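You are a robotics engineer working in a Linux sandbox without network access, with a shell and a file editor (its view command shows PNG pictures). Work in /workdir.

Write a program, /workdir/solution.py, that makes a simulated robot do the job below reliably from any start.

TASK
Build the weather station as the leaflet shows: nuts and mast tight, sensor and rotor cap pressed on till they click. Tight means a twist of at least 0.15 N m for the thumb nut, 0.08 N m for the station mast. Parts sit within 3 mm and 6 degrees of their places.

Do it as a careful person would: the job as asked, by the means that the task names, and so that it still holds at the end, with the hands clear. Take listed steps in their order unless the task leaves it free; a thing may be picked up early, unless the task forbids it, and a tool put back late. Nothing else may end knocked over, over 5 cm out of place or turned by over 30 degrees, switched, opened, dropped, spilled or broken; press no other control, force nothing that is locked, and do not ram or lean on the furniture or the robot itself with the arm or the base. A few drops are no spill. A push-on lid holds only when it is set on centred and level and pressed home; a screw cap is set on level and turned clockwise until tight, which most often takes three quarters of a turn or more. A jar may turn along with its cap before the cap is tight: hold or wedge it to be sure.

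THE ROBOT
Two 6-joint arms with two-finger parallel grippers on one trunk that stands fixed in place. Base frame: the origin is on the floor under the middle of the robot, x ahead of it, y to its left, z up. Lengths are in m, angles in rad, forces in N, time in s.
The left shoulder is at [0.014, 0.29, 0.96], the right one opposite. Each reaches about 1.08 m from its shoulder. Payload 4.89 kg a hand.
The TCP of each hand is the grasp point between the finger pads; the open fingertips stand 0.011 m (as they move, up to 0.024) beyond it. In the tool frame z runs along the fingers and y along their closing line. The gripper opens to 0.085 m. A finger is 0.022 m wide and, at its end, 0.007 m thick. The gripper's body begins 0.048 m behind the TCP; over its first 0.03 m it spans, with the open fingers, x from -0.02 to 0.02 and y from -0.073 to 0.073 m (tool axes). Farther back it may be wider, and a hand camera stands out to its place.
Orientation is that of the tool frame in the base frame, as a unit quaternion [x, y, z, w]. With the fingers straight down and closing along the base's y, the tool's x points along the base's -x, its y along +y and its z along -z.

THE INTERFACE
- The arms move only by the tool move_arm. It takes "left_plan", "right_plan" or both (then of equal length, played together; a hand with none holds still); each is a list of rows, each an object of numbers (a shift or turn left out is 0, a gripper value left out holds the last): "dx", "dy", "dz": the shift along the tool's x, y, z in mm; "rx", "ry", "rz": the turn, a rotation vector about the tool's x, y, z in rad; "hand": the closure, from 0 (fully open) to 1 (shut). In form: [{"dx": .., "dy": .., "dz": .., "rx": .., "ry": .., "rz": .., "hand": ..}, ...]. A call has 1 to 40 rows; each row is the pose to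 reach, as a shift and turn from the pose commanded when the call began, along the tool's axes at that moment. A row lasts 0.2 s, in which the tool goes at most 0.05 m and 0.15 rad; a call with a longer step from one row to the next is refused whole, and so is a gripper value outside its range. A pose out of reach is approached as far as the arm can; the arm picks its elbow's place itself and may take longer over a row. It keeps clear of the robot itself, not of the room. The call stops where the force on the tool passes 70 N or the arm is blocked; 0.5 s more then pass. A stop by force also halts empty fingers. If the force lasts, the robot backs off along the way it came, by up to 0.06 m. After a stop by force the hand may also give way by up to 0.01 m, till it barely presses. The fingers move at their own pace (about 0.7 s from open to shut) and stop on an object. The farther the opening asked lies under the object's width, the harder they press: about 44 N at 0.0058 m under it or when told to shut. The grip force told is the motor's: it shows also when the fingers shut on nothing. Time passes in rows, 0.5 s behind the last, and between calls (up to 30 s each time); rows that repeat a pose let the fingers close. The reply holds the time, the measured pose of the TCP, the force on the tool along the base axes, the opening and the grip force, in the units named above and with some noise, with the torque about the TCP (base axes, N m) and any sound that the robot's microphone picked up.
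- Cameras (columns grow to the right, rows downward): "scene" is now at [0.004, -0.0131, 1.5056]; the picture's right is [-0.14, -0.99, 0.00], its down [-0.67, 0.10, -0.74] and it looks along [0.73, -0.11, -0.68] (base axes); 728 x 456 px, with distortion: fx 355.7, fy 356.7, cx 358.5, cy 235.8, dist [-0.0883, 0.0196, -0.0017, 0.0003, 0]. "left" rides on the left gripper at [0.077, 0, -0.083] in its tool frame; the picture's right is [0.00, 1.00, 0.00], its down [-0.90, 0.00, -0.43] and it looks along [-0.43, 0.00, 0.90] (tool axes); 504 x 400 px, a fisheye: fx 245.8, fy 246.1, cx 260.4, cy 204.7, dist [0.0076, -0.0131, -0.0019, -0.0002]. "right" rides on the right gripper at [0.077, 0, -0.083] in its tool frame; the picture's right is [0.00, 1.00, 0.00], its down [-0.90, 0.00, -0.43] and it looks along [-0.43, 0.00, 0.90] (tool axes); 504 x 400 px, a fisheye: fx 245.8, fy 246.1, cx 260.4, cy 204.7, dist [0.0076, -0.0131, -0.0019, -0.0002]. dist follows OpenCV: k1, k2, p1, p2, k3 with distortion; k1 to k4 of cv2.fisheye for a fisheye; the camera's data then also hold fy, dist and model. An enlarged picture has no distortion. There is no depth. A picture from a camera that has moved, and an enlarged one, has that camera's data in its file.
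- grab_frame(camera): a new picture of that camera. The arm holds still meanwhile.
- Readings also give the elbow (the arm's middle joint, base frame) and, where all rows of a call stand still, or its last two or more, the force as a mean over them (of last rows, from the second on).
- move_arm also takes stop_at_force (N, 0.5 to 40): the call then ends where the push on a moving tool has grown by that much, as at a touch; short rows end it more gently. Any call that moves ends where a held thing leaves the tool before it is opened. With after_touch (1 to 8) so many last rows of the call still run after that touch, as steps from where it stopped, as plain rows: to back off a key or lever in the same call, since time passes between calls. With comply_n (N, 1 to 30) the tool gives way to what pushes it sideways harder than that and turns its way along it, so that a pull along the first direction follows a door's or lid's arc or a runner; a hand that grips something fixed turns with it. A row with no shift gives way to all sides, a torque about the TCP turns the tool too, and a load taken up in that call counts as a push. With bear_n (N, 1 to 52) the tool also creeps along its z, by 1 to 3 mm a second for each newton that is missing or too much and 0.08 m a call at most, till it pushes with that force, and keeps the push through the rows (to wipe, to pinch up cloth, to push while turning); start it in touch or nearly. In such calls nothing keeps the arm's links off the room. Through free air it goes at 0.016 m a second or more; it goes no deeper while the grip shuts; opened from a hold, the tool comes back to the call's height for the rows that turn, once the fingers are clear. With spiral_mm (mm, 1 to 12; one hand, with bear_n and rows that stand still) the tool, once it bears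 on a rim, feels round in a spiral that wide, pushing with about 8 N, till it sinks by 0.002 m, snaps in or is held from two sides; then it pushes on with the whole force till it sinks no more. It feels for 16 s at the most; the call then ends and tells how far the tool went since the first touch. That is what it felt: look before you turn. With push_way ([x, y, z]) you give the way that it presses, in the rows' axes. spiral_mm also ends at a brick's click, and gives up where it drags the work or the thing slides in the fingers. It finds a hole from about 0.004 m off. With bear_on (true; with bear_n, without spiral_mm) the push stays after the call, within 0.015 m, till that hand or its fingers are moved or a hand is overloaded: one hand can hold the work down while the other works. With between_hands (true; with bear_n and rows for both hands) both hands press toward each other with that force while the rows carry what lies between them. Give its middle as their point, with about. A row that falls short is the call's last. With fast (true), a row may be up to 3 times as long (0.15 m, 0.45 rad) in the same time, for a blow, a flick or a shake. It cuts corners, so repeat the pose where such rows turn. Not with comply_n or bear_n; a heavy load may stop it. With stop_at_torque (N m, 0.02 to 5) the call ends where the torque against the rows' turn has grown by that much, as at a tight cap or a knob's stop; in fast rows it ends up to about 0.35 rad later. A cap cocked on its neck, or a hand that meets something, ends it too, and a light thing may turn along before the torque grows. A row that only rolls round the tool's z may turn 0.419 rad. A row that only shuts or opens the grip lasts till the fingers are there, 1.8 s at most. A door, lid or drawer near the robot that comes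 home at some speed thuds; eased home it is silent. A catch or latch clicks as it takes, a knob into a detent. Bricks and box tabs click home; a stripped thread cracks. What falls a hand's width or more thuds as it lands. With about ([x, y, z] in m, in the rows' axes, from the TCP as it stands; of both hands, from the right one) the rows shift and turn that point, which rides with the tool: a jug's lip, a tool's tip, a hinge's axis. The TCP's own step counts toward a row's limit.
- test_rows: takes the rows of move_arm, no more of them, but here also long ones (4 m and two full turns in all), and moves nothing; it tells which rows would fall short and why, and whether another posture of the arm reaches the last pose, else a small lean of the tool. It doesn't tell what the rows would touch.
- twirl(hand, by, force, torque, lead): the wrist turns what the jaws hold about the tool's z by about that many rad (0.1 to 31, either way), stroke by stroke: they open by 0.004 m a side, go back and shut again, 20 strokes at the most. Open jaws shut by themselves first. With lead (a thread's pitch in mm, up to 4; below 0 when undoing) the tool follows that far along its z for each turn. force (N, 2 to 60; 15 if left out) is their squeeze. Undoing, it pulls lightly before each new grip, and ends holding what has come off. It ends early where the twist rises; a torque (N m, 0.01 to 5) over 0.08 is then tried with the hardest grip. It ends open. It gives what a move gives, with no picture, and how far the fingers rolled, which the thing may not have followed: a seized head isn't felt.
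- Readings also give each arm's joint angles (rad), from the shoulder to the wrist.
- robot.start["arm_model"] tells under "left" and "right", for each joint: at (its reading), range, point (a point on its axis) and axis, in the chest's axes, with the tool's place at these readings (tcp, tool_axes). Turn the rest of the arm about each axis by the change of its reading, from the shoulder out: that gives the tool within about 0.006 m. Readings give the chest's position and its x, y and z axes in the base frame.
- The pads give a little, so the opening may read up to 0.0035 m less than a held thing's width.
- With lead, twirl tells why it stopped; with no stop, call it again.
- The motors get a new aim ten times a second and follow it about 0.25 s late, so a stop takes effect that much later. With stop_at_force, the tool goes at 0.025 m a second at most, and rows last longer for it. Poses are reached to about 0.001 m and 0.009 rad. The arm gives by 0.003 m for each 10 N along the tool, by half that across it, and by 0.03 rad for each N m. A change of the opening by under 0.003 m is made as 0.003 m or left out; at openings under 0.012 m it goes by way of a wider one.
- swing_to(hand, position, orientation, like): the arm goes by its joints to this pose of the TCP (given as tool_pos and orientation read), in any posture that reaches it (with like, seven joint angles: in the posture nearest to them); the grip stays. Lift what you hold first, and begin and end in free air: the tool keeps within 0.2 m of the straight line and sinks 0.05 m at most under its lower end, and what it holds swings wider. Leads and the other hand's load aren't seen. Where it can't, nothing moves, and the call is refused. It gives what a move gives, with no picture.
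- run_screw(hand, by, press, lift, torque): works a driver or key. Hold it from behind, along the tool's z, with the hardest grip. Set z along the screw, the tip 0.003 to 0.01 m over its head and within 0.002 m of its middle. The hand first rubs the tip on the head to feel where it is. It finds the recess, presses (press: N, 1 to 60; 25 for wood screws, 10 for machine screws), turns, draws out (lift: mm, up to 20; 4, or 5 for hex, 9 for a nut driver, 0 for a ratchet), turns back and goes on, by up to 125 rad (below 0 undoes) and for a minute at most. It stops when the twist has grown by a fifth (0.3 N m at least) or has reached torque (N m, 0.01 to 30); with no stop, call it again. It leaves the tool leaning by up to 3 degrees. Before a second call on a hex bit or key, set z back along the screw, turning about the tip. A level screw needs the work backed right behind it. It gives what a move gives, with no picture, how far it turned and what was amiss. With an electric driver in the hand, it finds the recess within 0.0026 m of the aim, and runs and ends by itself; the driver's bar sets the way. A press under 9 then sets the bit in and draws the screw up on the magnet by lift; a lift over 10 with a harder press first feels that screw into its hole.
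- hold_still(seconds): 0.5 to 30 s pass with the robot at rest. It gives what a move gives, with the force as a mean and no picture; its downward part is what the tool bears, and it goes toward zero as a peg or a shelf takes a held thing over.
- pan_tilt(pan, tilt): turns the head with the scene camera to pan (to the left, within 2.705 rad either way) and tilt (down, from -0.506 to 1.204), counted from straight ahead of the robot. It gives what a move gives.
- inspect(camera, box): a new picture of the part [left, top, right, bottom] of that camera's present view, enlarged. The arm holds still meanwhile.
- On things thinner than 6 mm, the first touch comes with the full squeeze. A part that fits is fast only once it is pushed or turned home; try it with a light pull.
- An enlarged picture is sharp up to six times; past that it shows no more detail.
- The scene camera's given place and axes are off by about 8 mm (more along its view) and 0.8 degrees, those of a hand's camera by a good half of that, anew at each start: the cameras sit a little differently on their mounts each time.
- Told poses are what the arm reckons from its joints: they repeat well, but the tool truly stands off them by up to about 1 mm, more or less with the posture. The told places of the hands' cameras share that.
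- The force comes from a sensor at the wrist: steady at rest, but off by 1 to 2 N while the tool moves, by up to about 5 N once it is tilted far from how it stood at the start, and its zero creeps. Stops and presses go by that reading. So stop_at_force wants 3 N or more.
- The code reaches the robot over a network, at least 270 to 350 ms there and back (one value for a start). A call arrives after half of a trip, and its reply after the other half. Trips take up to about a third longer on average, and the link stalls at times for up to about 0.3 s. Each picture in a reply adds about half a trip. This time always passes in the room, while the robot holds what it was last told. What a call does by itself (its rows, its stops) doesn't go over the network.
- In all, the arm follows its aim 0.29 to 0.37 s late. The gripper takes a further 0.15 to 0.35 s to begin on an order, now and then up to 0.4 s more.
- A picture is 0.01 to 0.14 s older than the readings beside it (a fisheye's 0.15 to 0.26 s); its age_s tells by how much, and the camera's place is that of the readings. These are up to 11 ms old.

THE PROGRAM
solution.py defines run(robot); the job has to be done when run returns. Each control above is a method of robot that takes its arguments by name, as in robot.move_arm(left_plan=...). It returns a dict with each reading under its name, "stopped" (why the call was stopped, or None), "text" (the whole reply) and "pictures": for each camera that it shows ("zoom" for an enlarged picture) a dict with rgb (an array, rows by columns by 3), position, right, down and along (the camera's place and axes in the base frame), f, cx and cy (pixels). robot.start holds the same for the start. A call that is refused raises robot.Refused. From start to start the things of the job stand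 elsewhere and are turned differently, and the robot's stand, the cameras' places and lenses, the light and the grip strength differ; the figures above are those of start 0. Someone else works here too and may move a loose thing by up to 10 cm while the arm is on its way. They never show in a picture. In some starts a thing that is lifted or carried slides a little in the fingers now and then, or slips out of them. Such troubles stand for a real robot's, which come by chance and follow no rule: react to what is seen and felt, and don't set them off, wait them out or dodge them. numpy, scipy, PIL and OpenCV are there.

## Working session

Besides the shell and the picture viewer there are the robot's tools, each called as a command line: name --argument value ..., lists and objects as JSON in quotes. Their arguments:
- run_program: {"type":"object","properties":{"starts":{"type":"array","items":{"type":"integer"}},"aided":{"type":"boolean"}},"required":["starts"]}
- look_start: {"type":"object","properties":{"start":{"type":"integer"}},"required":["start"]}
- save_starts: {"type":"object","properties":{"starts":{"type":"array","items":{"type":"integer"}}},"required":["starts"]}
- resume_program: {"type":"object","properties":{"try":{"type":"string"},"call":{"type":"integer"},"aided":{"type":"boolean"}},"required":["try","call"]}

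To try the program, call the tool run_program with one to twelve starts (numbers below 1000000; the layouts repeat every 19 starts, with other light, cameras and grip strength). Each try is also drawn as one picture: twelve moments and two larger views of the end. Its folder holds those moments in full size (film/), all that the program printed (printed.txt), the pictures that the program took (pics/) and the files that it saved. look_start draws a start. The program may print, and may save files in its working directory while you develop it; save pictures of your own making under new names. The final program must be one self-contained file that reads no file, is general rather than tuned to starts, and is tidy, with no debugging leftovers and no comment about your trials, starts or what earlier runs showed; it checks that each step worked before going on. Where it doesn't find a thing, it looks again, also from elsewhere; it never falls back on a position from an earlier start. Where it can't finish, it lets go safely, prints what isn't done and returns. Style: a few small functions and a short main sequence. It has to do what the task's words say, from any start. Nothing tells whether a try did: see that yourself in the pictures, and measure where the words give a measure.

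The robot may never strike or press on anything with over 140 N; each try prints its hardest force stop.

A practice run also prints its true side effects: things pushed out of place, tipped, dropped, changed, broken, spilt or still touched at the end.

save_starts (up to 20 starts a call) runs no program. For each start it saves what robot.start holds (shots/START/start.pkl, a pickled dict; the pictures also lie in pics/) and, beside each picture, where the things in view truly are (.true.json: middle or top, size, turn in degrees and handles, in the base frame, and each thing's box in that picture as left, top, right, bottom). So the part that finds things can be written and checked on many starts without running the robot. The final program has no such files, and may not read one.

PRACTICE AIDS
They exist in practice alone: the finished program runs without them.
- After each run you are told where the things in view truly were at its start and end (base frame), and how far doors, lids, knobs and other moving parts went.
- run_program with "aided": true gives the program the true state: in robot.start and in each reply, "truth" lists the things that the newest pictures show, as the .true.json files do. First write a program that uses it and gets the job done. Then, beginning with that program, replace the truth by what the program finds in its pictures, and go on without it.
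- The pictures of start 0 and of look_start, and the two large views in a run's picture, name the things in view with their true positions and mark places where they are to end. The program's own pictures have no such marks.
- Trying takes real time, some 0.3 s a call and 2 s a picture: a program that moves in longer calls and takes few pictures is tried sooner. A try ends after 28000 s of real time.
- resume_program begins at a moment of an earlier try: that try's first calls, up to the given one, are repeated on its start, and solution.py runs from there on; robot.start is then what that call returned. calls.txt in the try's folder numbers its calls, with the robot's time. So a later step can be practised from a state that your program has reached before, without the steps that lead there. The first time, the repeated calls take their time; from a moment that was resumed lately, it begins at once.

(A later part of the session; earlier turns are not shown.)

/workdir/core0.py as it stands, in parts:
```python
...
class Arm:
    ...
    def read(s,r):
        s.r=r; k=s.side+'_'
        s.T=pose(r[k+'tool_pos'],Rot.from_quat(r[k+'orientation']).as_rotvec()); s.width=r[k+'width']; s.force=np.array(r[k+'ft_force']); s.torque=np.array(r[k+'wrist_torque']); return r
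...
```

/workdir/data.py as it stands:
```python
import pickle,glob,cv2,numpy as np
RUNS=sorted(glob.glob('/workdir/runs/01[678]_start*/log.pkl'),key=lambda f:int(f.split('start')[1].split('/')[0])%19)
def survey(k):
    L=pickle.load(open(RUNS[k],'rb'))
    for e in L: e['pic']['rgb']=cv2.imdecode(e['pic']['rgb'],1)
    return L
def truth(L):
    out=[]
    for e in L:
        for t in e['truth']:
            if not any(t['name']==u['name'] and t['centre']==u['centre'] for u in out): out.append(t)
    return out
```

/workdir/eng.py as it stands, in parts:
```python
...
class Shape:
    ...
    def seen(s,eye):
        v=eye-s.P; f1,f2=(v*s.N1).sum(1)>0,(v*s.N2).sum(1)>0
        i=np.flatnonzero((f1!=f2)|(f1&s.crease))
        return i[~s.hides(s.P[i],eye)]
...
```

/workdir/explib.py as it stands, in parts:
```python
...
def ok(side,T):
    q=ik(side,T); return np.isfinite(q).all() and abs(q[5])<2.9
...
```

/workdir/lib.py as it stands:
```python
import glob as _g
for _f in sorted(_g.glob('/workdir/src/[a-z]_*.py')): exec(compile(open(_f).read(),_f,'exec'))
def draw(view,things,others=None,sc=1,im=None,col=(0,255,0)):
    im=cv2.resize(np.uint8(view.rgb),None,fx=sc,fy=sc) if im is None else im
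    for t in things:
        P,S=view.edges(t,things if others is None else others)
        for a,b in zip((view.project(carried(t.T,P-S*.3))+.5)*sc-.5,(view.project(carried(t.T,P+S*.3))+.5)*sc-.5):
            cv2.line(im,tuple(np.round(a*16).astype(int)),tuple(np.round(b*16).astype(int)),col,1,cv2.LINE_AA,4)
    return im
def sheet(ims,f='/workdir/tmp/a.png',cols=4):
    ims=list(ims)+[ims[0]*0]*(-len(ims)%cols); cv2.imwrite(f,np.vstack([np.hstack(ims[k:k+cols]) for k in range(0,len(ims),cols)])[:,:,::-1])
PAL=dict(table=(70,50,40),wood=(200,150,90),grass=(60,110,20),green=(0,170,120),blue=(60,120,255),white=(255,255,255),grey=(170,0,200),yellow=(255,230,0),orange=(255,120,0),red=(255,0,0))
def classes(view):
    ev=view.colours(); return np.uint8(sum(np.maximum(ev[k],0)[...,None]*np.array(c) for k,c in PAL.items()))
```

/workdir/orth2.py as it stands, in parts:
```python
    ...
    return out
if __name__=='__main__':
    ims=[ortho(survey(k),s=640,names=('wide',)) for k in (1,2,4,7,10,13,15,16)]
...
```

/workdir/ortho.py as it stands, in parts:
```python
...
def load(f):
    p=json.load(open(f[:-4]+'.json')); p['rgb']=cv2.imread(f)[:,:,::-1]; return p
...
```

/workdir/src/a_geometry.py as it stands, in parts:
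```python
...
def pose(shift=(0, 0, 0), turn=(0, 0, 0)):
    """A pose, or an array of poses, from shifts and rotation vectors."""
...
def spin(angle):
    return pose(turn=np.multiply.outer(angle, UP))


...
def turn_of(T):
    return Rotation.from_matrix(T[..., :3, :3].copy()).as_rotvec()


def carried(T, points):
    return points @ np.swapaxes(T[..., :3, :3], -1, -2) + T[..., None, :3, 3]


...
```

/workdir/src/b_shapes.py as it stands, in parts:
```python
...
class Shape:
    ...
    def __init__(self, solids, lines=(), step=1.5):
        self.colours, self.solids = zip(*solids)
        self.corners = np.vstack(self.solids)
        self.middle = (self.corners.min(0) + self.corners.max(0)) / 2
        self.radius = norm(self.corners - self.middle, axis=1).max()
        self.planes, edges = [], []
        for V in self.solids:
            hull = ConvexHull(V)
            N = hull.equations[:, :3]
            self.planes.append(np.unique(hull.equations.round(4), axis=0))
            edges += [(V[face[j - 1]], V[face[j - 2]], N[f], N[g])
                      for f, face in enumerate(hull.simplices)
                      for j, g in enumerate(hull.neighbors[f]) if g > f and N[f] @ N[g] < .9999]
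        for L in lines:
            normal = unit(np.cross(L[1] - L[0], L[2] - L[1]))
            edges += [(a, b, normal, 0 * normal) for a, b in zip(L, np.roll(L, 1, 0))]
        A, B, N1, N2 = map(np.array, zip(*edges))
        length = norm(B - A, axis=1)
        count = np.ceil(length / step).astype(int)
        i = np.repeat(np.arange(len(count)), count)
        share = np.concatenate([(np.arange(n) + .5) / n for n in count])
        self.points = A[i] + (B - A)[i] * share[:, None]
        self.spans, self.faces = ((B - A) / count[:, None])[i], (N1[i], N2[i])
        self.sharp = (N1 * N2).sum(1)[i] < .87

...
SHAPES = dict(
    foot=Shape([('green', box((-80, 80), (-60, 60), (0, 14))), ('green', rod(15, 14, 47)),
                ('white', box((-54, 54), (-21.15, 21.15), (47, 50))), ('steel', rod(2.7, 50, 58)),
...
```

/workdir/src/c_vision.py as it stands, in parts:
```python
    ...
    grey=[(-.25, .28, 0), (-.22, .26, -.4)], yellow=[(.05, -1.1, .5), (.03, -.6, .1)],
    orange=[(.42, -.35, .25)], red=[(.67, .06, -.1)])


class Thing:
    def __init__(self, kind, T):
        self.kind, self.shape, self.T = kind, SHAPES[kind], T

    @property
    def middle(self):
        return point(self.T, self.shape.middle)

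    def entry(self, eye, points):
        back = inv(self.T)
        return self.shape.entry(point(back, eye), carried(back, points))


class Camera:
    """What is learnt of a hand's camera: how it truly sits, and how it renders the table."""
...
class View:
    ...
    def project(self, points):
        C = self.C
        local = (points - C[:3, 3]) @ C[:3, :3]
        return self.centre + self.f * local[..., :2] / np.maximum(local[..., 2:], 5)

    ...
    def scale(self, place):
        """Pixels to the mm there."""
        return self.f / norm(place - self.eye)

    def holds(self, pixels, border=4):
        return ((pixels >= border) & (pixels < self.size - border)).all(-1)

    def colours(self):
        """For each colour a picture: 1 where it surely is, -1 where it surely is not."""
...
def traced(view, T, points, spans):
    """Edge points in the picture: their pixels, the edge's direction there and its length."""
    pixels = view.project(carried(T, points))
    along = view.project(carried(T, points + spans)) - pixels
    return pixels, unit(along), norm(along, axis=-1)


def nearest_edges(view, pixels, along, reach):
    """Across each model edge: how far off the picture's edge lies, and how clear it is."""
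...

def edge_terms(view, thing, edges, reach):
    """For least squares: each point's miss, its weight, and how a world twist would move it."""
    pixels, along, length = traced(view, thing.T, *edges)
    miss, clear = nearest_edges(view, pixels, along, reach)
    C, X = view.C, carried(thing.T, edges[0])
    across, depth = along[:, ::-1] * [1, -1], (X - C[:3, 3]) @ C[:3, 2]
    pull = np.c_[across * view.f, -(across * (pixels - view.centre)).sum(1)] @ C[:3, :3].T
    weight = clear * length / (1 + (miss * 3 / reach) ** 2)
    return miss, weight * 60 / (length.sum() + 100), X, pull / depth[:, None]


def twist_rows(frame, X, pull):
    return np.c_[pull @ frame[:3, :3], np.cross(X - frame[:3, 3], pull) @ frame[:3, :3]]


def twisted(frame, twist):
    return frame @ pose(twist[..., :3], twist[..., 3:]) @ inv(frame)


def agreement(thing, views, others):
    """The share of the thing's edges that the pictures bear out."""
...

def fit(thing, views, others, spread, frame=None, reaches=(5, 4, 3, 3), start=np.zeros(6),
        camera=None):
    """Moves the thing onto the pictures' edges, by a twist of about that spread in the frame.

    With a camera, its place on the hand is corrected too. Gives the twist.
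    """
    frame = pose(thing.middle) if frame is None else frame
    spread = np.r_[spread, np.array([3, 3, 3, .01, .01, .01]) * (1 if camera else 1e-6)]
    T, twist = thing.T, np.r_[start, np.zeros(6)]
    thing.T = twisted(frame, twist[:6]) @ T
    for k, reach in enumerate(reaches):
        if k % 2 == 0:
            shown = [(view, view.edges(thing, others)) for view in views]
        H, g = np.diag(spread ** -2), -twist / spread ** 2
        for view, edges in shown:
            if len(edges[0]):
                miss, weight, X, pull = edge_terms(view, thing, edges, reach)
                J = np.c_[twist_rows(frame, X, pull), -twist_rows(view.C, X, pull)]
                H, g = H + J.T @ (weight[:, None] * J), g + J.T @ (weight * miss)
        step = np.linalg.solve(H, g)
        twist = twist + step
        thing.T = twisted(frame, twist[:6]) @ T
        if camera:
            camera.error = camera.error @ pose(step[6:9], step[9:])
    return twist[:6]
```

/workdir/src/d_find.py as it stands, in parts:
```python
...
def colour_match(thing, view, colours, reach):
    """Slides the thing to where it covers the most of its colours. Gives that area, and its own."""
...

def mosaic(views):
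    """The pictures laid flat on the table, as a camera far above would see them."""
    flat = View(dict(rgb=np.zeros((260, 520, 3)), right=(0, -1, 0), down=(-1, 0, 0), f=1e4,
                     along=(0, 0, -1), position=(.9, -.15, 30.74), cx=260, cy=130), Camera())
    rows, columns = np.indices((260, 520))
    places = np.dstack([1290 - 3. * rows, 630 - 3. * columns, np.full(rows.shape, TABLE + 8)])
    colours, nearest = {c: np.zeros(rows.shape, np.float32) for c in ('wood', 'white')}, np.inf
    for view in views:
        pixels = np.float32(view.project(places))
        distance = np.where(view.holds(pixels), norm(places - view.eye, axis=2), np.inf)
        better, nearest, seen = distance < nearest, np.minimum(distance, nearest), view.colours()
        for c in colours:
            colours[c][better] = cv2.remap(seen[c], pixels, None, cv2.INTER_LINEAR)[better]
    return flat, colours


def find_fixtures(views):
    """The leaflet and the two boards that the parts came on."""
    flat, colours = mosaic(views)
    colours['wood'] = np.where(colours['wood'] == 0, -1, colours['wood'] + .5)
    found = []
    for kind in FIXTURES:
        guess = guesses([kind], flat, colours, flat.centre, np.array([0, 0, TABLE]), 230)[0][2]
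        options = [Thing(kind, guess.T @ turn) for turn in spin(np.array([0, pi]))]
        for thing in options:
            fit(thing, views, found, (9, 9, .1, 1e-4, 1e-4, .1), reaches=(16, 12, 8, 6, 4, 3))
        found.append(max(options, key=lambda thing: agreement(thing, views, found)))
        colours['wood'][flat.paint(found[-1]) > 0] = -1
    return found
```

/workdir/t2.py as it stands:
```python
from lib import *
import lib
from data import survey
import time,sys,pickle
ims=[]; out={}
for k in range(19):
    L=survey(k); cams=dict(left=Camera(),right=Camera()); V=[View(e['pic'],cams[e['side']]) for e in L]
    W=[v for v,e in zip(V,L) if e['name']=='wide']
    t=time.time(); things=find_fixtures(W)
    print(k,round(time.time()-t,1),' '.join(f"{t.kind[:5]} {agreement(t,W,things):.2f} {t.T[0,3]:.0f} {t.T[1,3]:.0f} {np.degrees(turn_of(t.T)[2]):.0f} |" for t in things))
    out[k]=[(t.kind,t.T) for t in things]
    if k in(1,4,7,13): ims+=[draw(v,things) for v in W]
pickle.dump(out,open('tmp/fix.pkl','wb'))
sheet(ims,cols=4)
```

View /workdir/tmp/a.png

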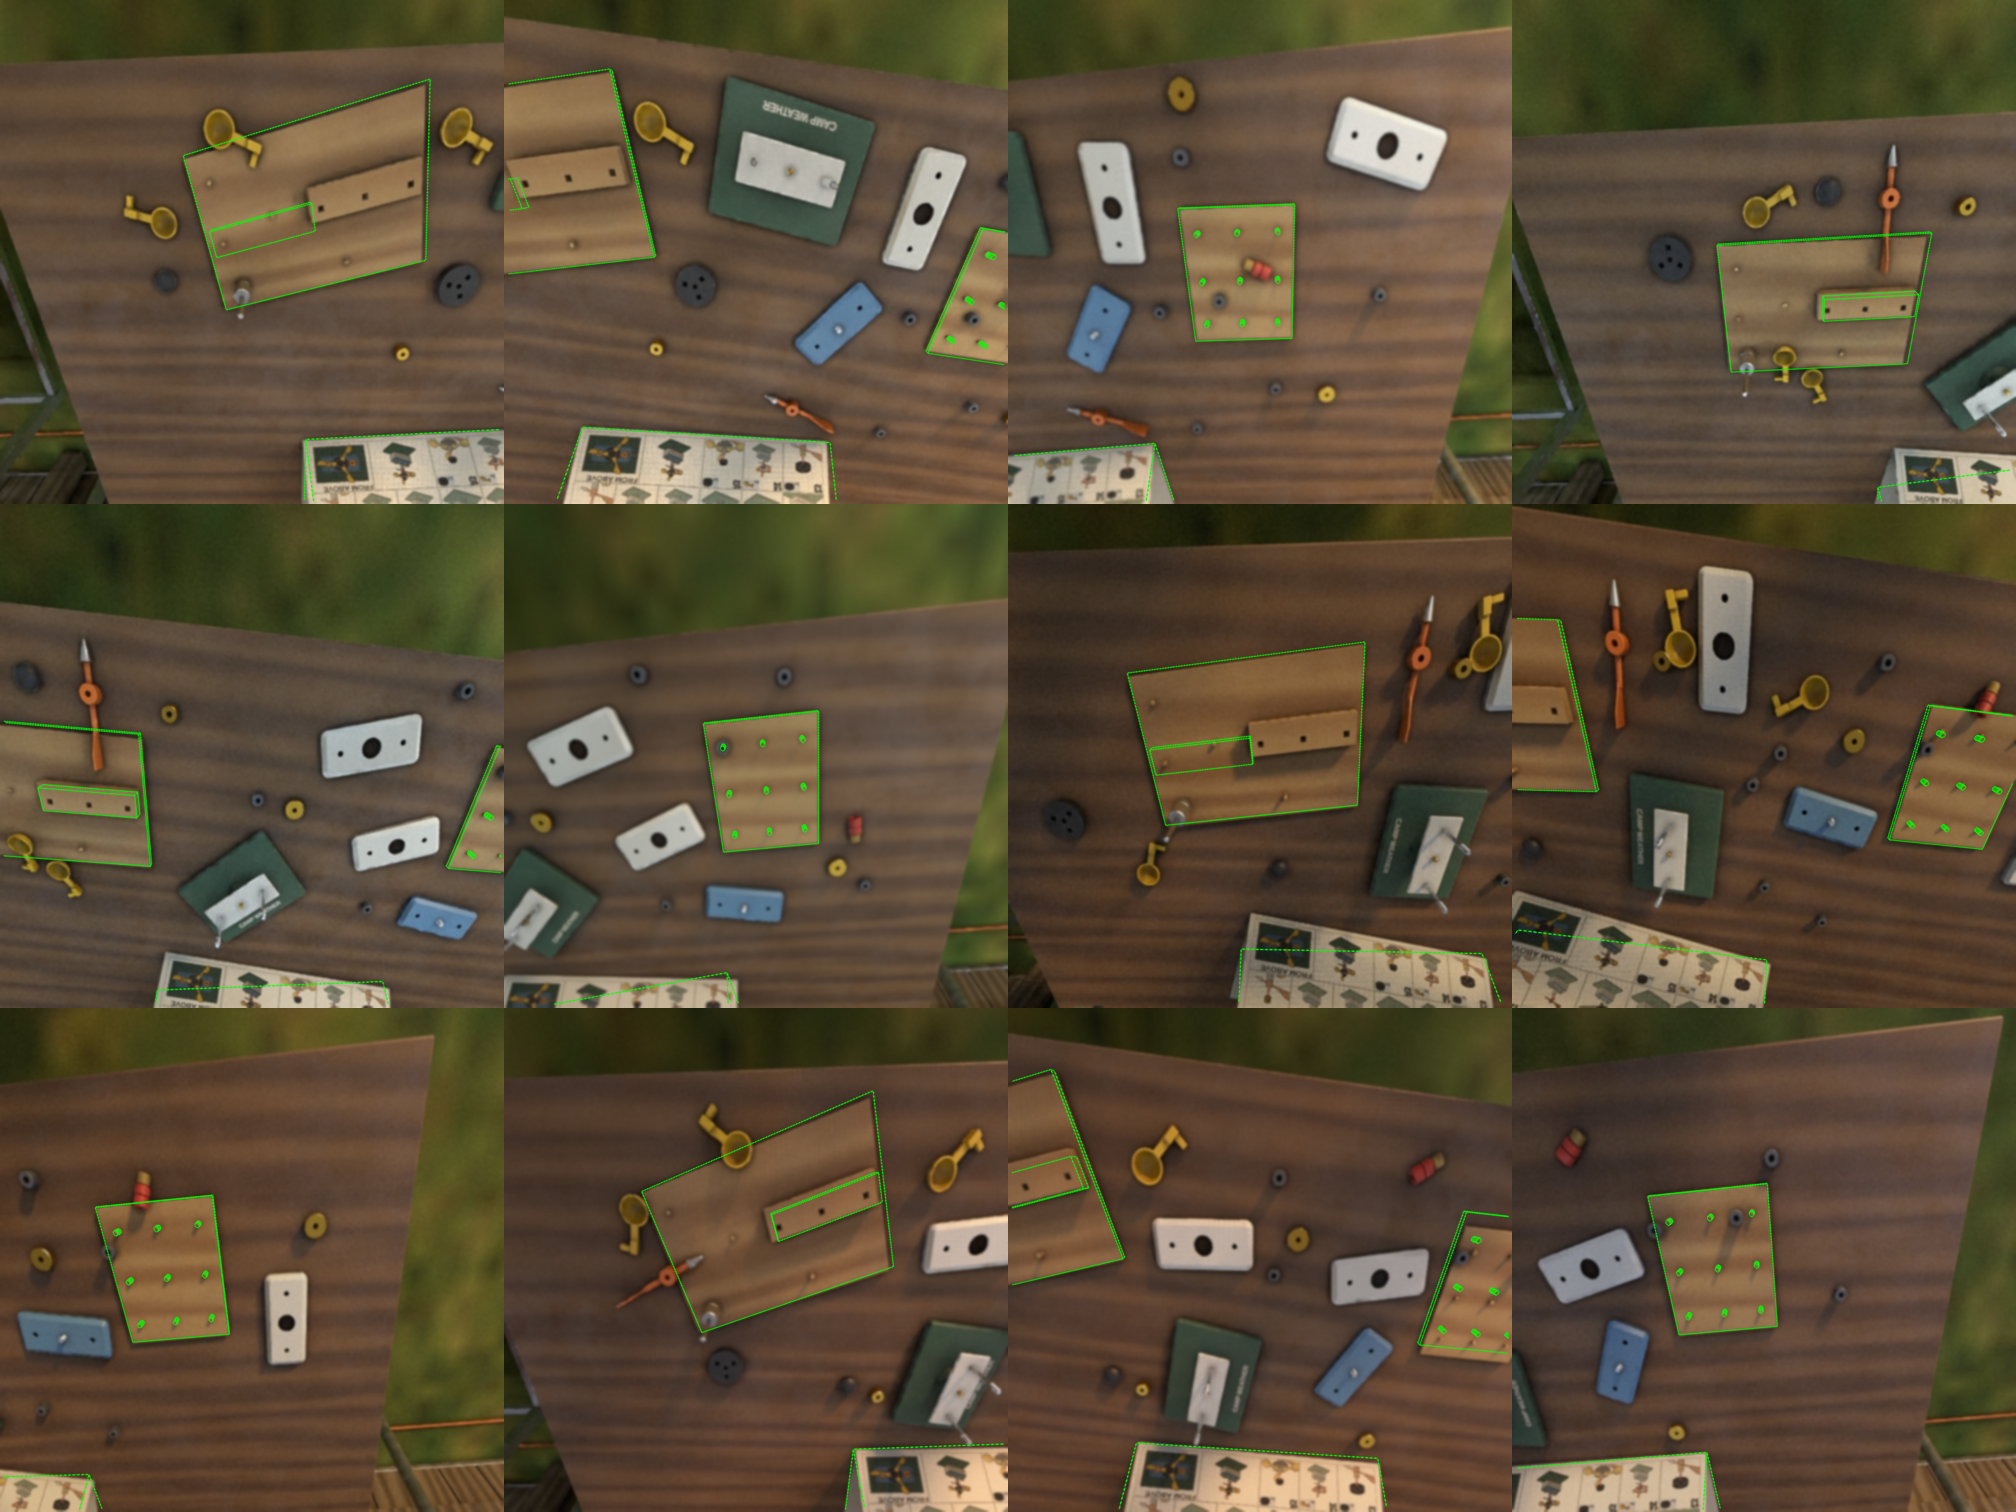

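```bash
cd /workdir && python - <<'EOF'
import re
s=open('src/d_find.py').read()
s=s.replace("""        for c in colours:
            colours[c][better]""","""        seen.update(wood=seen['wood'] + .5, white=seen['white'].clip(0) - seen['table'].clip(0))
        for c in colours:
            colours[c][better]""").replace("""    colours['wood'] = np.where(colours['wood'] == 0, -1, colours['wood'] + .5)
""","""    colours['wood'][colours['wood'] == 0] = -.5
""")
open('src/d_find.py','w').write(s)
EOF
cat > t3.py <<'EOF'
from lib import *
import lib
from data import survey,truth
import time,sys,pickle
np.set_printoptions(suppress=True,precision=2,linewidth=150)
out={}; ims=[]
for k in range(19):
    L=survey(k); TR=truth(L); cams=dict(left=Camera(),right=Camera()); V=[View(e['pic'],cams[e['side']]) for e in L]
    for side,kind in(('right','foot'),('left','louvre')):
        W=[v for v,e in zip(V,L) if e['name']=='cal' and e['side']==side]; X=[e['X'] for e in L if e['name']=='cal' and e['side']==side][0]
        t=[t for t in TR if t['centre']==list(X)][0]
        th=Thing(kind,pose([t['centre'][0]*1e3,t['centre'][1]*1e3,740])@spin(np.radians(t['yaw']))); T0=th.T.copy()
        # coarse: colour match per view -> pseudo measurements
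        t0=time.time()
        fit(th,W,[],(5,5,.3,.002,.002,.05),reaches=(20,16,12,8,6,4,3,3),camera=cams[side])
        E=cams[side].error
        print(k,side,len(W),E[:3,3],turn_of(E)*1e3,'obj',(th.T-T0)[:3,3],'agree',np.array([agreement(th,[v],[]) for v in W]),round(time.time()-t0,2))
    out[k]={s:cams[s].error for s in cams}
pickle.dump(out,open('tmp/cal.pkl','wb'))
EOF
python t3.py
```

```text
0 right 4 [1.76 0.59 5.07] [ 5.26 -3.76 -6.23] obj [0.06 0.28 0.04] agree [0.74 0.72 0.76 0.66] 0.12
0 left 4 [ 1.6  -4.   14.32] [ 9.75  2.91 -0.22] obj [0.61 0.89 0.15] agree [0.79 0.91 0.8  0.92] 0.07
1 right 4 [ 0.24  1.92 -9.12] [-4.75  1.46  0.89] obj [-2.15  0.75 -0.09] agree [0.73 0.75 0.77 0.7 ] 0.11
1 left 4 [ 2.16 -1.8  -1.87] [-4.57 -3.57 -2.71] obj [-0.2   0.08 -0.  ] agree [0.79 0.8  0.8  0.76] 0.05
2 right 4 [-0.87  3.63 -3.8 ] [-1.69  4.99  3.37] obj [ 0.24 -0.31 -0.04] agree [0.75 0.71 0.78 0.65] 0.14
2 left 4 [ 1.78 -1.64 -3.12] [ 5.96 -1.25 -3.96] obj [ 0.76 -0.88 -0.01] agree [0.78 0.79 0.77 0.76] 0.08
3 right 4 [ 2.13 -4.8   4.55] [-19.5  -15.49  -7.93] obj [ 0.09 -0.06  0.06] agree [0.46 0.54 0.52 0.54] 0.15
3 left 4 [-2.51  1.39  7.13] [10.99 -6.05  2.92] obj [0.07 0.07 0.07] agree [0.81 0.75 0.84 0.83] 0.08
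4 right 2 [ 1.87  1.84 -6.28] [  5.35 -11.94 -12.63] obj [ 0.71  0.36 -0.06] agree [0.36 0.45] 0.07
4 left 4 [-3.39 -0.96  0.15] [ 1.45 -5.51  1.27] obj [ 0.18 -0.48  0.01] agree [0.66 0.75 0.65 0.72] 0.07
5 right 4 [ 1.11  3.83 -6.07] [-0.52  7.1   1.03] obj [-0.2  -0.42 -0.06] agree [0.55 0.61 0.58 0.61] 0.15
5 left 4 [ 0.76  1.89 -2.98] [ 7.11 -1.55  5.09] obj [-0.18 -0.76 -0.03] agree [0.67 0.64 0.7  0.71] 0.07
6 right 4 [ 2.09 -1.83  6.57] [-3.76  1.05 -1.95] obj [-0.6  -0.94  0.06] agree [0.71 0.74 0.74 0.73] 0.14
6 left 4 [ 1.12  4.47 -2.71] [ 4.56 -1.95 -1.59] obj [-0.38 -0.62 -0.05] agree [0.71 0.62 0.73 0.67] 0.08
7 right 2 [0.32 3.28 2.74] [-4.29  2.56  0.56] obj [0.27 0.28 0.01] agree [0.68 0.44] 0.07
7 left 4 [-0.45  2.91  5.83] [ 3.76  5.7  -2.25] obj [ 0.13 -0.05  0.03] agree [0.67 0.73 0.79 0.78] 0.07
8 right 4 [-0.87 -0.24 -8.16] [ 3.25  5.38 -0.19] obj [ 0.15  0.17 -0.08] agree [0.77 0.77 0.78 0.74] 0.1
8 left 4 [2.11 3.89 3.9 ] [ 8.17  4.72 -0.19] obj [0.28 0.12 0.02] agree [0.71 0.61 0.75 0.63] 0.05
9 right 2 [-3.12 -3.56  8.44] [-10.23  -5.03   1.52] obj [ 0.36 -1.95  0.09] agree [0.2  0.24] 0.08
9 left 4 [-0.04  1.11  6.84] [ 5.52  1.5  -3.11] obj [ 0.66 -0.39  0.06] agree [0.86 0.86 0.9  0.88] 0.05
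10 right 4 [-0.43  2.3   4.76] [10.18 -2.58 -2.01] obj [0.11 0.86 0.03] agree [0.76 0.72 0.74 0.69] 0.11
10 left 4 [-0.14  0.2  12.09] [11.75  4.22  1.05] obj [0.42 0.44 0.1 ] agree [0.68 0.74 0.71 0.72] 0.08
11 right 2 [ 0.68  0.82 12.21] [ 6.32 -1.83 -1.1 ] obj [0.26 0.26 0.08] agree [0.54 0.48] 0.06
11 left 4 [2.37 0.45 7.19] [ 5.77  1.9  -4.93] obj [0.76 0.14 0.06] agree [0.75 0.85 0.78 0.85] 0.08
12 right 4 [ 1.67  3.59 -7.84] [ 3.11 -1.38 -2.06] obj [-0.98  0.53 -0.08] agree [0.7  0.75 0.7  0.74] 0.1
12 left 4 [-0.91 -2.94  8.13] [-4.98 -9.71 -4.88] obj [0.98 0.89 0.1 ] agree [0.33 0.29 0.24 0.13] 0.05
13 right 2 [-0.92  4.96 -6.18] [15.59 -3.84  0.33] obj [-0.14 -0.46 -0.08] agree [0.57 0.67] 0.06
13 left 4 [-2.67  1.87  8.19] [0.85 8.43 5.09] obj [-0.68  0.07  0.05] agree [0.6  0.73 0.66 0.72] 0.05
14 right 3 [-1.69  3.35 -6.16] [10.17 -3.18  0.  ] obj [-0.44 -0.14 -0.08] agree [0.74 0.76 0.74] 0.08
14 left 4 [-1.75  2.8  -0.15] [9.87 0.32 2.03] obj [-0.14 -0.39 -0.01] agree [0.82 0.79 0.79 0.75] 0.06
15 right 4 [0.92 3.08 5.6 ] [-9.04  4.96 -0.97] obj [-0.43  0.19  0.03] agree [0.67 0.61 0.63 0.51] 0.11
15 left 4 [-2.67 -0.89  0.14] [8.25 0.53 2.02] obj [1.34 0.62 0.02] agree [0.62 0.63 0.65 0.7 ] 0.06
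16 right 4 [-3.01 -1.27  7.18] [-12.11  20.7   11.93] obj [ 0.33 -0.14  0.07] agree [0.47 0.54 0.42 0.53] 0.14
16 left 4 [2.27 0.82 4.15] [ 3.53  0.33 -1.18] obj [-0.47  0.45  0.03] agree [0.74 0.8  0.77 0.84] 0.07
17 right 4 [2.1  0.6  6.24] [ 8.52 -2.07  0.09] obj [ 0.05 -0.02  0.06] agree [0.73 0.67 0.71 0.75] 0.12
17 left 4 [-0.04  5.87  4.22] [6.35 6.86 1.46] obj [-0.48 -0.08  0.04] agree [0.61 0.66 0.57 0.73] 0.06
18 right 2 [ 1.64  0.45 -9.57] [2.59 5.43 0.94] obj [-0.48 -0.88 -0.08] agree [0.63 0.49] 0.07
18 left 4 [0.75 0.03 3.75] [-9.3   7.75  2.69] obj [-0.79  0.03  0.04] agree [0.75 0.72 0.58 0.41] 0.07
```

```bash
cd /workdir && python - <<'EOF'
s=open('src/c_vision.py').read()
a=s.index('def edge_terms'); b=s.index('def twist_rows')
s=s[:a]+'''def edge_terms(view, thing, guide, edges, reach):
    """For least squares: each edge point's miss, its weight, its place, and how a shift moves it.

    The picture's edges are sought near those of the guide.
    """
    pixels, along, length = traced(view, guide.T, *edges)
    miss, clear = nearest_edges(view, pixels, along, reach)
    weight = clear * length / (1 + (miss * 3 / reach) ** 2) * 60 / (length.sum() + 100)
    C, X, across = view.C, carried(thing.T, edges[0]), along[:, ::-1] * [1, -1]
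    miss += ((pixels - view.project(X)) * across).sum(1)
    pull = np.c_[across * view.f, -(across * (pixels - view.centre)).sum(1)] @ C[:3, :3].T
    return miss, weight, X, pull / ((X - C[:3, 3]) @ C[:3, 2])[:, None]


'''+s[b:]
a=s.index('def fit(')
s=s[:a]+'''def fit(thing, views, others, spread, frame=None, reaches=(5, 4, 3, 3), start=np.zeros(6),
        guides=None, camera=None):
    """Moves the thing onto the pictures' edges by a twist in the frame, and gives that twist.

    The spread tells how large a twist is to be expected. With a camera, its place on the hand is
    corrected too.
    """
    frame = pose(thing.middle) if frame is None else frame
    spread = np.r_[spread, MOUNT_SPREAD * (1 if camera else 1e-6)]
    T, twist = thing.T, np.r_[start, np.zeros(6)]
    thing.T = twisted(frame, twist[:6]) @ T
    for k, reach in enumerate(reaches):
        leads = guides if guides and k == 0 else [thing] * len(views)
        if k in (0, 1, 4):
            shown = [view.edges(lead, others) for view, lead in zip(views, leads)]
        H, g = np.diag(spread ** -2), -twist / spread ** 2
        for view, lead, edges in zip(views, leads, shown):
            if len(edges[0]):
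                miss, weight, X, pull = edge_terms(view, thing, lead, edges, reach)
                J = np.c_[twist_rows(frame, X, pull), -twist_rows(view.C, X, pull)]
                H, g = H + J.T @ (weight[:, None] * J), g + J.T @ (weight * miss)
        step = np.linalg.solve(H, g)
        twist = twist + step
        thing.T = twisted(frame, twist[:6]) @ T
        if camera:
            camera.error = camera.error @ pose(step[6:9], step[9:])
    return twist[:6]
'''
s=s.replace('''class Thing:''','''MOUNT_SPREAD = np.array([3, 3, 8, .008, .008, .008])


class Thing:''').replace("red=[(.67, .06, -.1)])\n\n\nMOUNT","red=[(.67, .06, -.1)])\nMOUNT")
open('src/c_vision.py','w').write(s)
s=open('src/d_find.py').read()
a=s.index('def mosaic')
s=s[:a]+'''def guide(thing, view, colours, others, reach=25.):
    """The thing as this one picture alone would place it."""
    copy = Thing(thing.kind, thing.T)
    colour_match(copy, view, colours, int(reach * view.scale(copy.middle)))
    fit(copy, [view], others, (5, 5, 8, .02, .02, .05), reaches=(8, 6, 4, 3))
    return copy


'''+s[a:]
open('src/d_find.py','w').write(s)
s=open('t3.py').read()
s=s.replace("fit(th,W,[],(5,5,.3,.002,.002,.05),reaches=(20,16,12,8,6,4,3,3),camera=cams[side])","fit(th,W,[],(5,5,.3,.002,.002,.05),reaches=(4,6,4,3,3,3),camera=cams[side],guides=[guide(th,v,v.colours(),[]) for v in W])\n        if k in(0,9) and side=='right': ims+=[draw(v,[th],sc=1.3) for v in W]")
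s+="sheet(ims,cols=3)\n"
open('t3.py','w').write(s)
EOF
python t3.py | awk '{print}' | cut -c1-130
```

```text
0 right 4 [1.83 0.54 5.13] [ 5.17 -4.24 -4.9 ] obj [ 0.06  0.28 -0.  ] agree [0.74 0.72 0.76 0.66] 0.5
0 left 4 [ 1.71 -4.2  14.5 ] [9.29 2.45 0.28] obj [0.62 0.89 0.03] agree [0.79 0.91 0.8  0.92] 0.28
1 right 4 [ 0.39  2.04 -9.23] [-4.55  1.09  0.58] obj [-2.15  0.75 -0.02] agree [0.73 0.75 0.77 0.7 ] 0.41
1 left 4 [ 2.07 -1.71 -1.9 ] [-4.32 -3.34 -2.21] obj [-0.2   0.08  0.01] agree [0.79 0.78 0.8  0.76] 0.2
2 right 4 [-0.76  3.72 -3.85] [-1.48  4.75  2.98] obj [ 0.24 -0.31 -0.02] agree [0.75 0.71 0.78 0.65] 0.34
2 left 4 [ 1.79 -1.86 -3.14] [ 5.22 -1.43 -2.76] obj [ 0.76 -0.88  0.01] agree [0.78 0.79 0.77 0.75] 0.22
3 right 4 [-4.1   4.33  5.84] [ 6.66 -0.03  4.74] obj [ 0.07 -0.02 -0.01] agree [0.77 0.74 0.73 0.76] 0.44
3 left 4 [-2.86  1.09  7.21] [10.1  -4.63  1.25] obj [0.08 0.07 0.01] agree [0.8  0.76 0.84 0.83] 0.22
4 right 2 [ -3.07   3.69 -10.81] [ 9.42 -4.1   1.74] obj [ 0.04  0.71 -0.03] agree [0.6  0.48] 0.21
4 left 4 [-3.62 -1.11  0.19] [ 0.96 -4.64  0.44] obj [ 0.18 -0.47  0.  ] agree [0.67 0.75 0.65 0.72] 0.29
5 right 4 [ 4.78  6.2  -5.67] [ 6.11 -2.02 -4.93] obj [-0.22 -0.4  -0.02] agree [0.72 0.72 0.77 0.69] 0.41
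5 left 4 [ 0.64  1.64 -3.03] [ 6.24 -0.9   3.45] obj [-0.18 -0.76 -0.01] agree [0.67 0.64 0.7  0.71] 0.25
6 right 4 [ 2.68 -1.61  6.67] [-2.99 -0.66 -2.42] obj [-0.6  -0.95  0.01] agree [0.71 0.76 0.75 0.73] 0.44
6 left 4 [ 1.04  4.31 -2.74] [ 3.98 -1.73 -1.32] obj [-0.38 -0.62 -0.03] agree [0.71 0.63 0.73 0.67] 0.25
7 right 2 [1.62 6.13 3.95] [ 0.34 -1.08 -1.74] obj [ 1.1  -0.97 -0.02] agree [0.76 0.76] 0.2
7 left 4 [-0.24  2.79  5.89] [ 3.44  4.8  -1.07] obj [ 0.13 -0.05 -0.02] agree [0.68 0.73 0.79 0.78] 0.25
8 right 4 [-0.7  -0.27 -8.27] [3.06 4.78 0.36] obj [ 0.16  0.16 -0.02] agree [0.77 0.77 0.78 0.74] 0.47
8 left 4 [2.29 3.62 3.96] [7.32 4.03 0.4 ] obj [ 0.28  0.12 -0.01] agree [0.71 0.61 0.75 0.63] 0.25
9 right 2 [-5.49  2.74 -4.73] [  5.23 -11.98  -1.64] obj [ 0.2  -0.46 -0.02] agree [0.68 0.7 ] 0.26
9 left 4 [0.07 1.01 6.92] [ 5.28  0.95 -2.16] obj [ 0.67 -0.4   0.01] agree [0.86 0.86 0.9  0.88] 0.25
10 right 4 [-0.73  2.18  4.8 ] [ 9.84 -1.84 -1.18] obj [ 0.11  0.85 -0.01] agree [0.76 0.72 0.76 0.69] 0.45
10 left 4 [-0.01 -0.14 12.24] [10.75  3.76  1.06] obj [0.42 0.44 0.01] agree [0.68 0.74 0.71 0.72] 0.32
11 right 2 [2.07 3.   8.42] [10.19 -2.03 -2.88] obj [ 0.75  0.99 -0.01] agree [0.46 0.41] 0.2
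11 left 4 [2.51 0.33 7.27] [ 5.44  1.18 -3.25] obj [0.76 0.14 0.01] agree [0.75 0.85 0.78 0.85] 0.23
12 right 4 [ 2.05  3.58 -8.02] [ 2.98 -2.45 -2.26] obj [-0.99  0.52 -0.02] agree [0.7  0.75 0.71 0.74] 0.38
12 left 4 [-3.77 -2.02 12.01] [-0.99 -9.58 -0.86] obj [-0.86  1.33  0.02] agree [0.49 0.5  0.41 0.41] 0.24
13 right 2 [-1.26  4.66 -6.23] [14.54 -2.87  0.54] obj [-0.12 -0.44 -0.03] agree [0.56 0.66] 0.19
13 left 4 [-2.41  1.81  8.31] [0.78 7.67 4.3 ] obj [-0.68  0.07 -0.01] agree [0.59 0.73 0.66 0.72] 0.3
14 right 3 [-2.43  3.45 -6.26] [10.34 -1.23  1.01] obj [-0.43 -0.13 -0.03] agree [0.76 0.74 0.76] 0.37
14 left 4 [-1.76  2.47 -0.14] [8.78 0.44 1.46] obj [-0.14 -0.39 -0.  ] agree [0.82 0.79 0.79 0.75] 0.22
15 right 4 [3.89 6.62 6.32] [ 1.57 -2.81 -5.88] obj [-0.42  0.17 -0.02] agree [0.72 0.78 0.75 0.73] 0.39
15 left 4 [-2.65 -1.2   0.16] [7.23 0.58 1.33] obj [1.35 0.62 0.01] agree [0.62 0.63 0.65 0.7 ] 0.26
16 right 4 [3.39 2.44 7.87] [-1.23  4.43  0.68] obj [ 0.36 -0.19  0.  ] agree [0.76 0.68 0.74 0.66] 0.41
16 left 4 [2.31 0.73 4.2 ] [ 3.31  0.13 -0.77] obj [-0.47  0.45 -0.01] agree [0.74 0.8  0.77 0.84] 0.27
17 right 4 [2.41 0.54 6.36] [ 8.47 -2.87 -0.83] obj [0.06 0.   0.01] agree [0.73 0.66 0.72 0.75] 0.4
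17 left 4 [0.21 5.69 4.27] [5.83 6.01 1.49] obj [-0.49 -0.08  0.  ] agree [0.6  0.66 0.57 0.73] 0.26
18 right 2 [ 3.94  0.04 -8.99] [ 0.94 -0.04 -3.85] obj [-0.37 -1.   -0.01] agree [0.69 0.54] 0.23
18 left 4 [3.12 1.94 4.56] [-3.59  1.07 -2.03] obj [-0.7  -0.14 -0.  ] agree [0.79 0.7  0.79 0.76] 0.28
```

View /workdir/tmp/a.png

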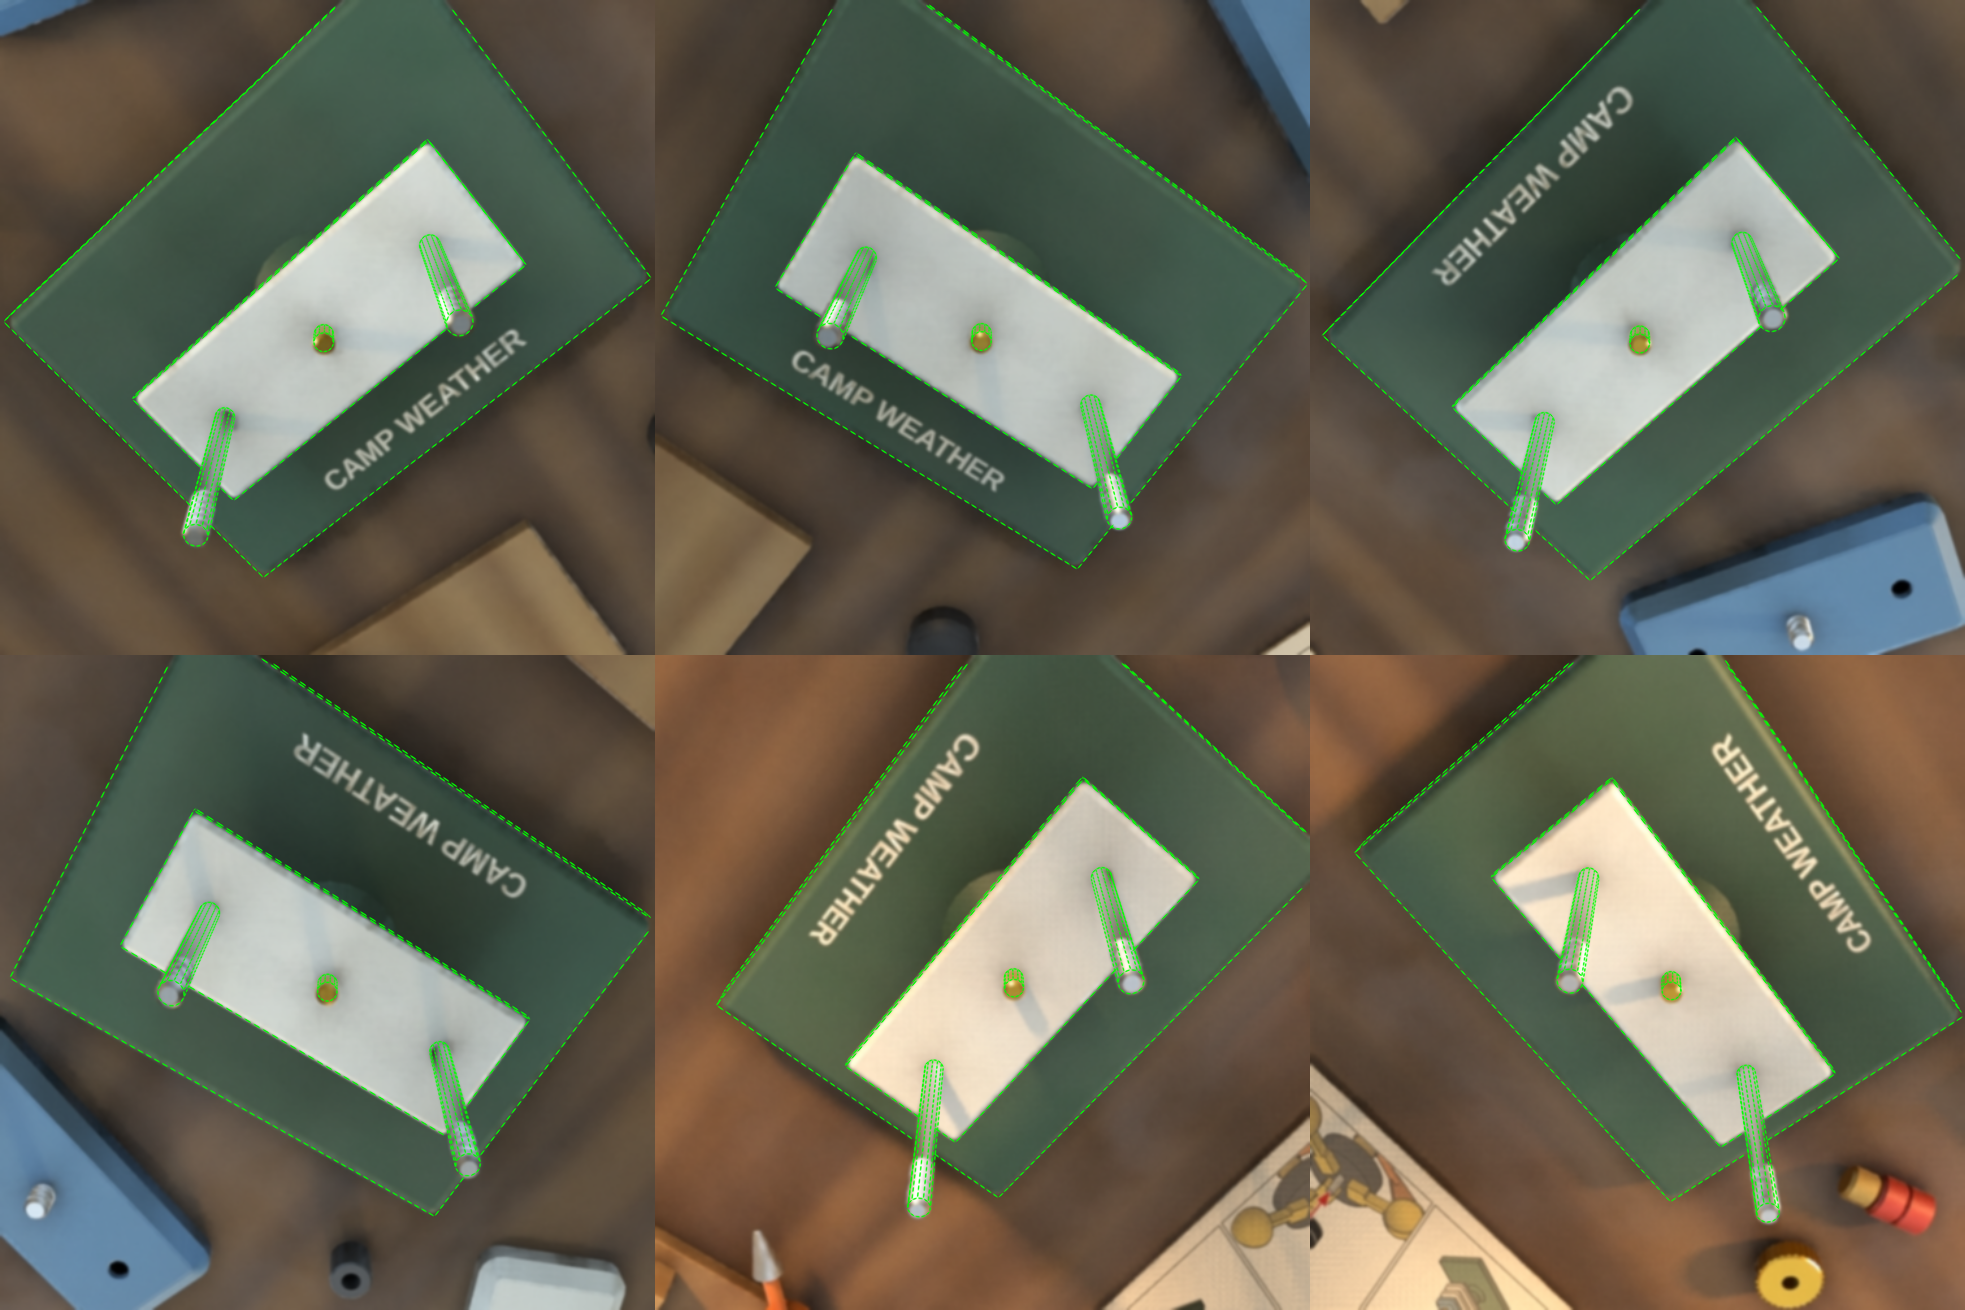

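```bash
cd /workdir && sed -i 's/sum(1)\[i\] < .87/sum(1)[i] < .8/; s/rod(15, 14, 47)/lathe((20, 14), (20, 47))/' src/b_shapes.py && python t2.py > /dev/null && cat > t4.py <<'EOF'
from lib import *
from data import survey,truth
import pickle
np.set_printoptions(suppress=True,precision=2,linewidth=150)
cal=pickle.load(open('tmp/cal.pkl','rb')); fix=pickle.load(open('tmp/fix.pkl','rb'))
def views(k):
    L=survey(k); cams=dict(left=Camera(),right=Camera())
    for s in cams: cams[s].error=cal[k][s]
    return L,[View(e['pic'],cams[e['side']]) for e in L]
if __name__=='__main__':
  rows=[]
  for z in(8,22):
    acc={}
    for k in(0,1,2,3,5,6,8,10,14,15,16,17):
        L,V=views(k); W=[v for v,e in zip(V,L) if e['name']!='cal']
        for kind,T in fix[k][1:]:
            if T[0,0]<0: T=T@spin(pi)
            t=Thing(kind,T); fit(t,W,[],(9,9,.1,1e-4,1e-4,.1),reaches=(8,6,4,3,3))
            X,Y=np.meshgrid(np.arange(100,-100,-.25),np.arange(140,-140,-.25),indexing='ij'); P=carried(t.T,np.dstack([X,Y,X*0+z]))
            for v in W:
                uv=np.float32(v.project(P)); ok=v.holds(uv)[...,None]*1.
                if ok.mean()>.2: a=acc.setdefault(kind,[0,1e-6]); a[0]+=cv2.remap(v.rgb/v.camera.table,uv,None,1)*ok; a[1]+=ok
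    for kind,a in acc.items():
        im=np.uint8(np.clip((a[0]/a[1]-.7)*200,0,255))
        for x in range(-100,101,20): cv2.putText(im,str(x),(2,int((100-x)*4)+4),0,.45,(255,0,0)); im[min(799,(100-x)*4),::8]=(255,0,0)
        for y in range(-140,141,20): cv2.putText(im,str(y),(int((140-y)*4)-10,12),0,.45,(255,0,0)); im[::8,min(1119,(140-y)*4)]=(255,0,0)
        rows.append(im if kind[0]=='r' else im[:,200:920])
  cv2.imwrite('tmp/a.png',np.vstack([np.hstack(rows[:2]),np.hstack(rows[2:])])[:,:,::-1])
EOF
python t4.py
```

```text
(no output)
```

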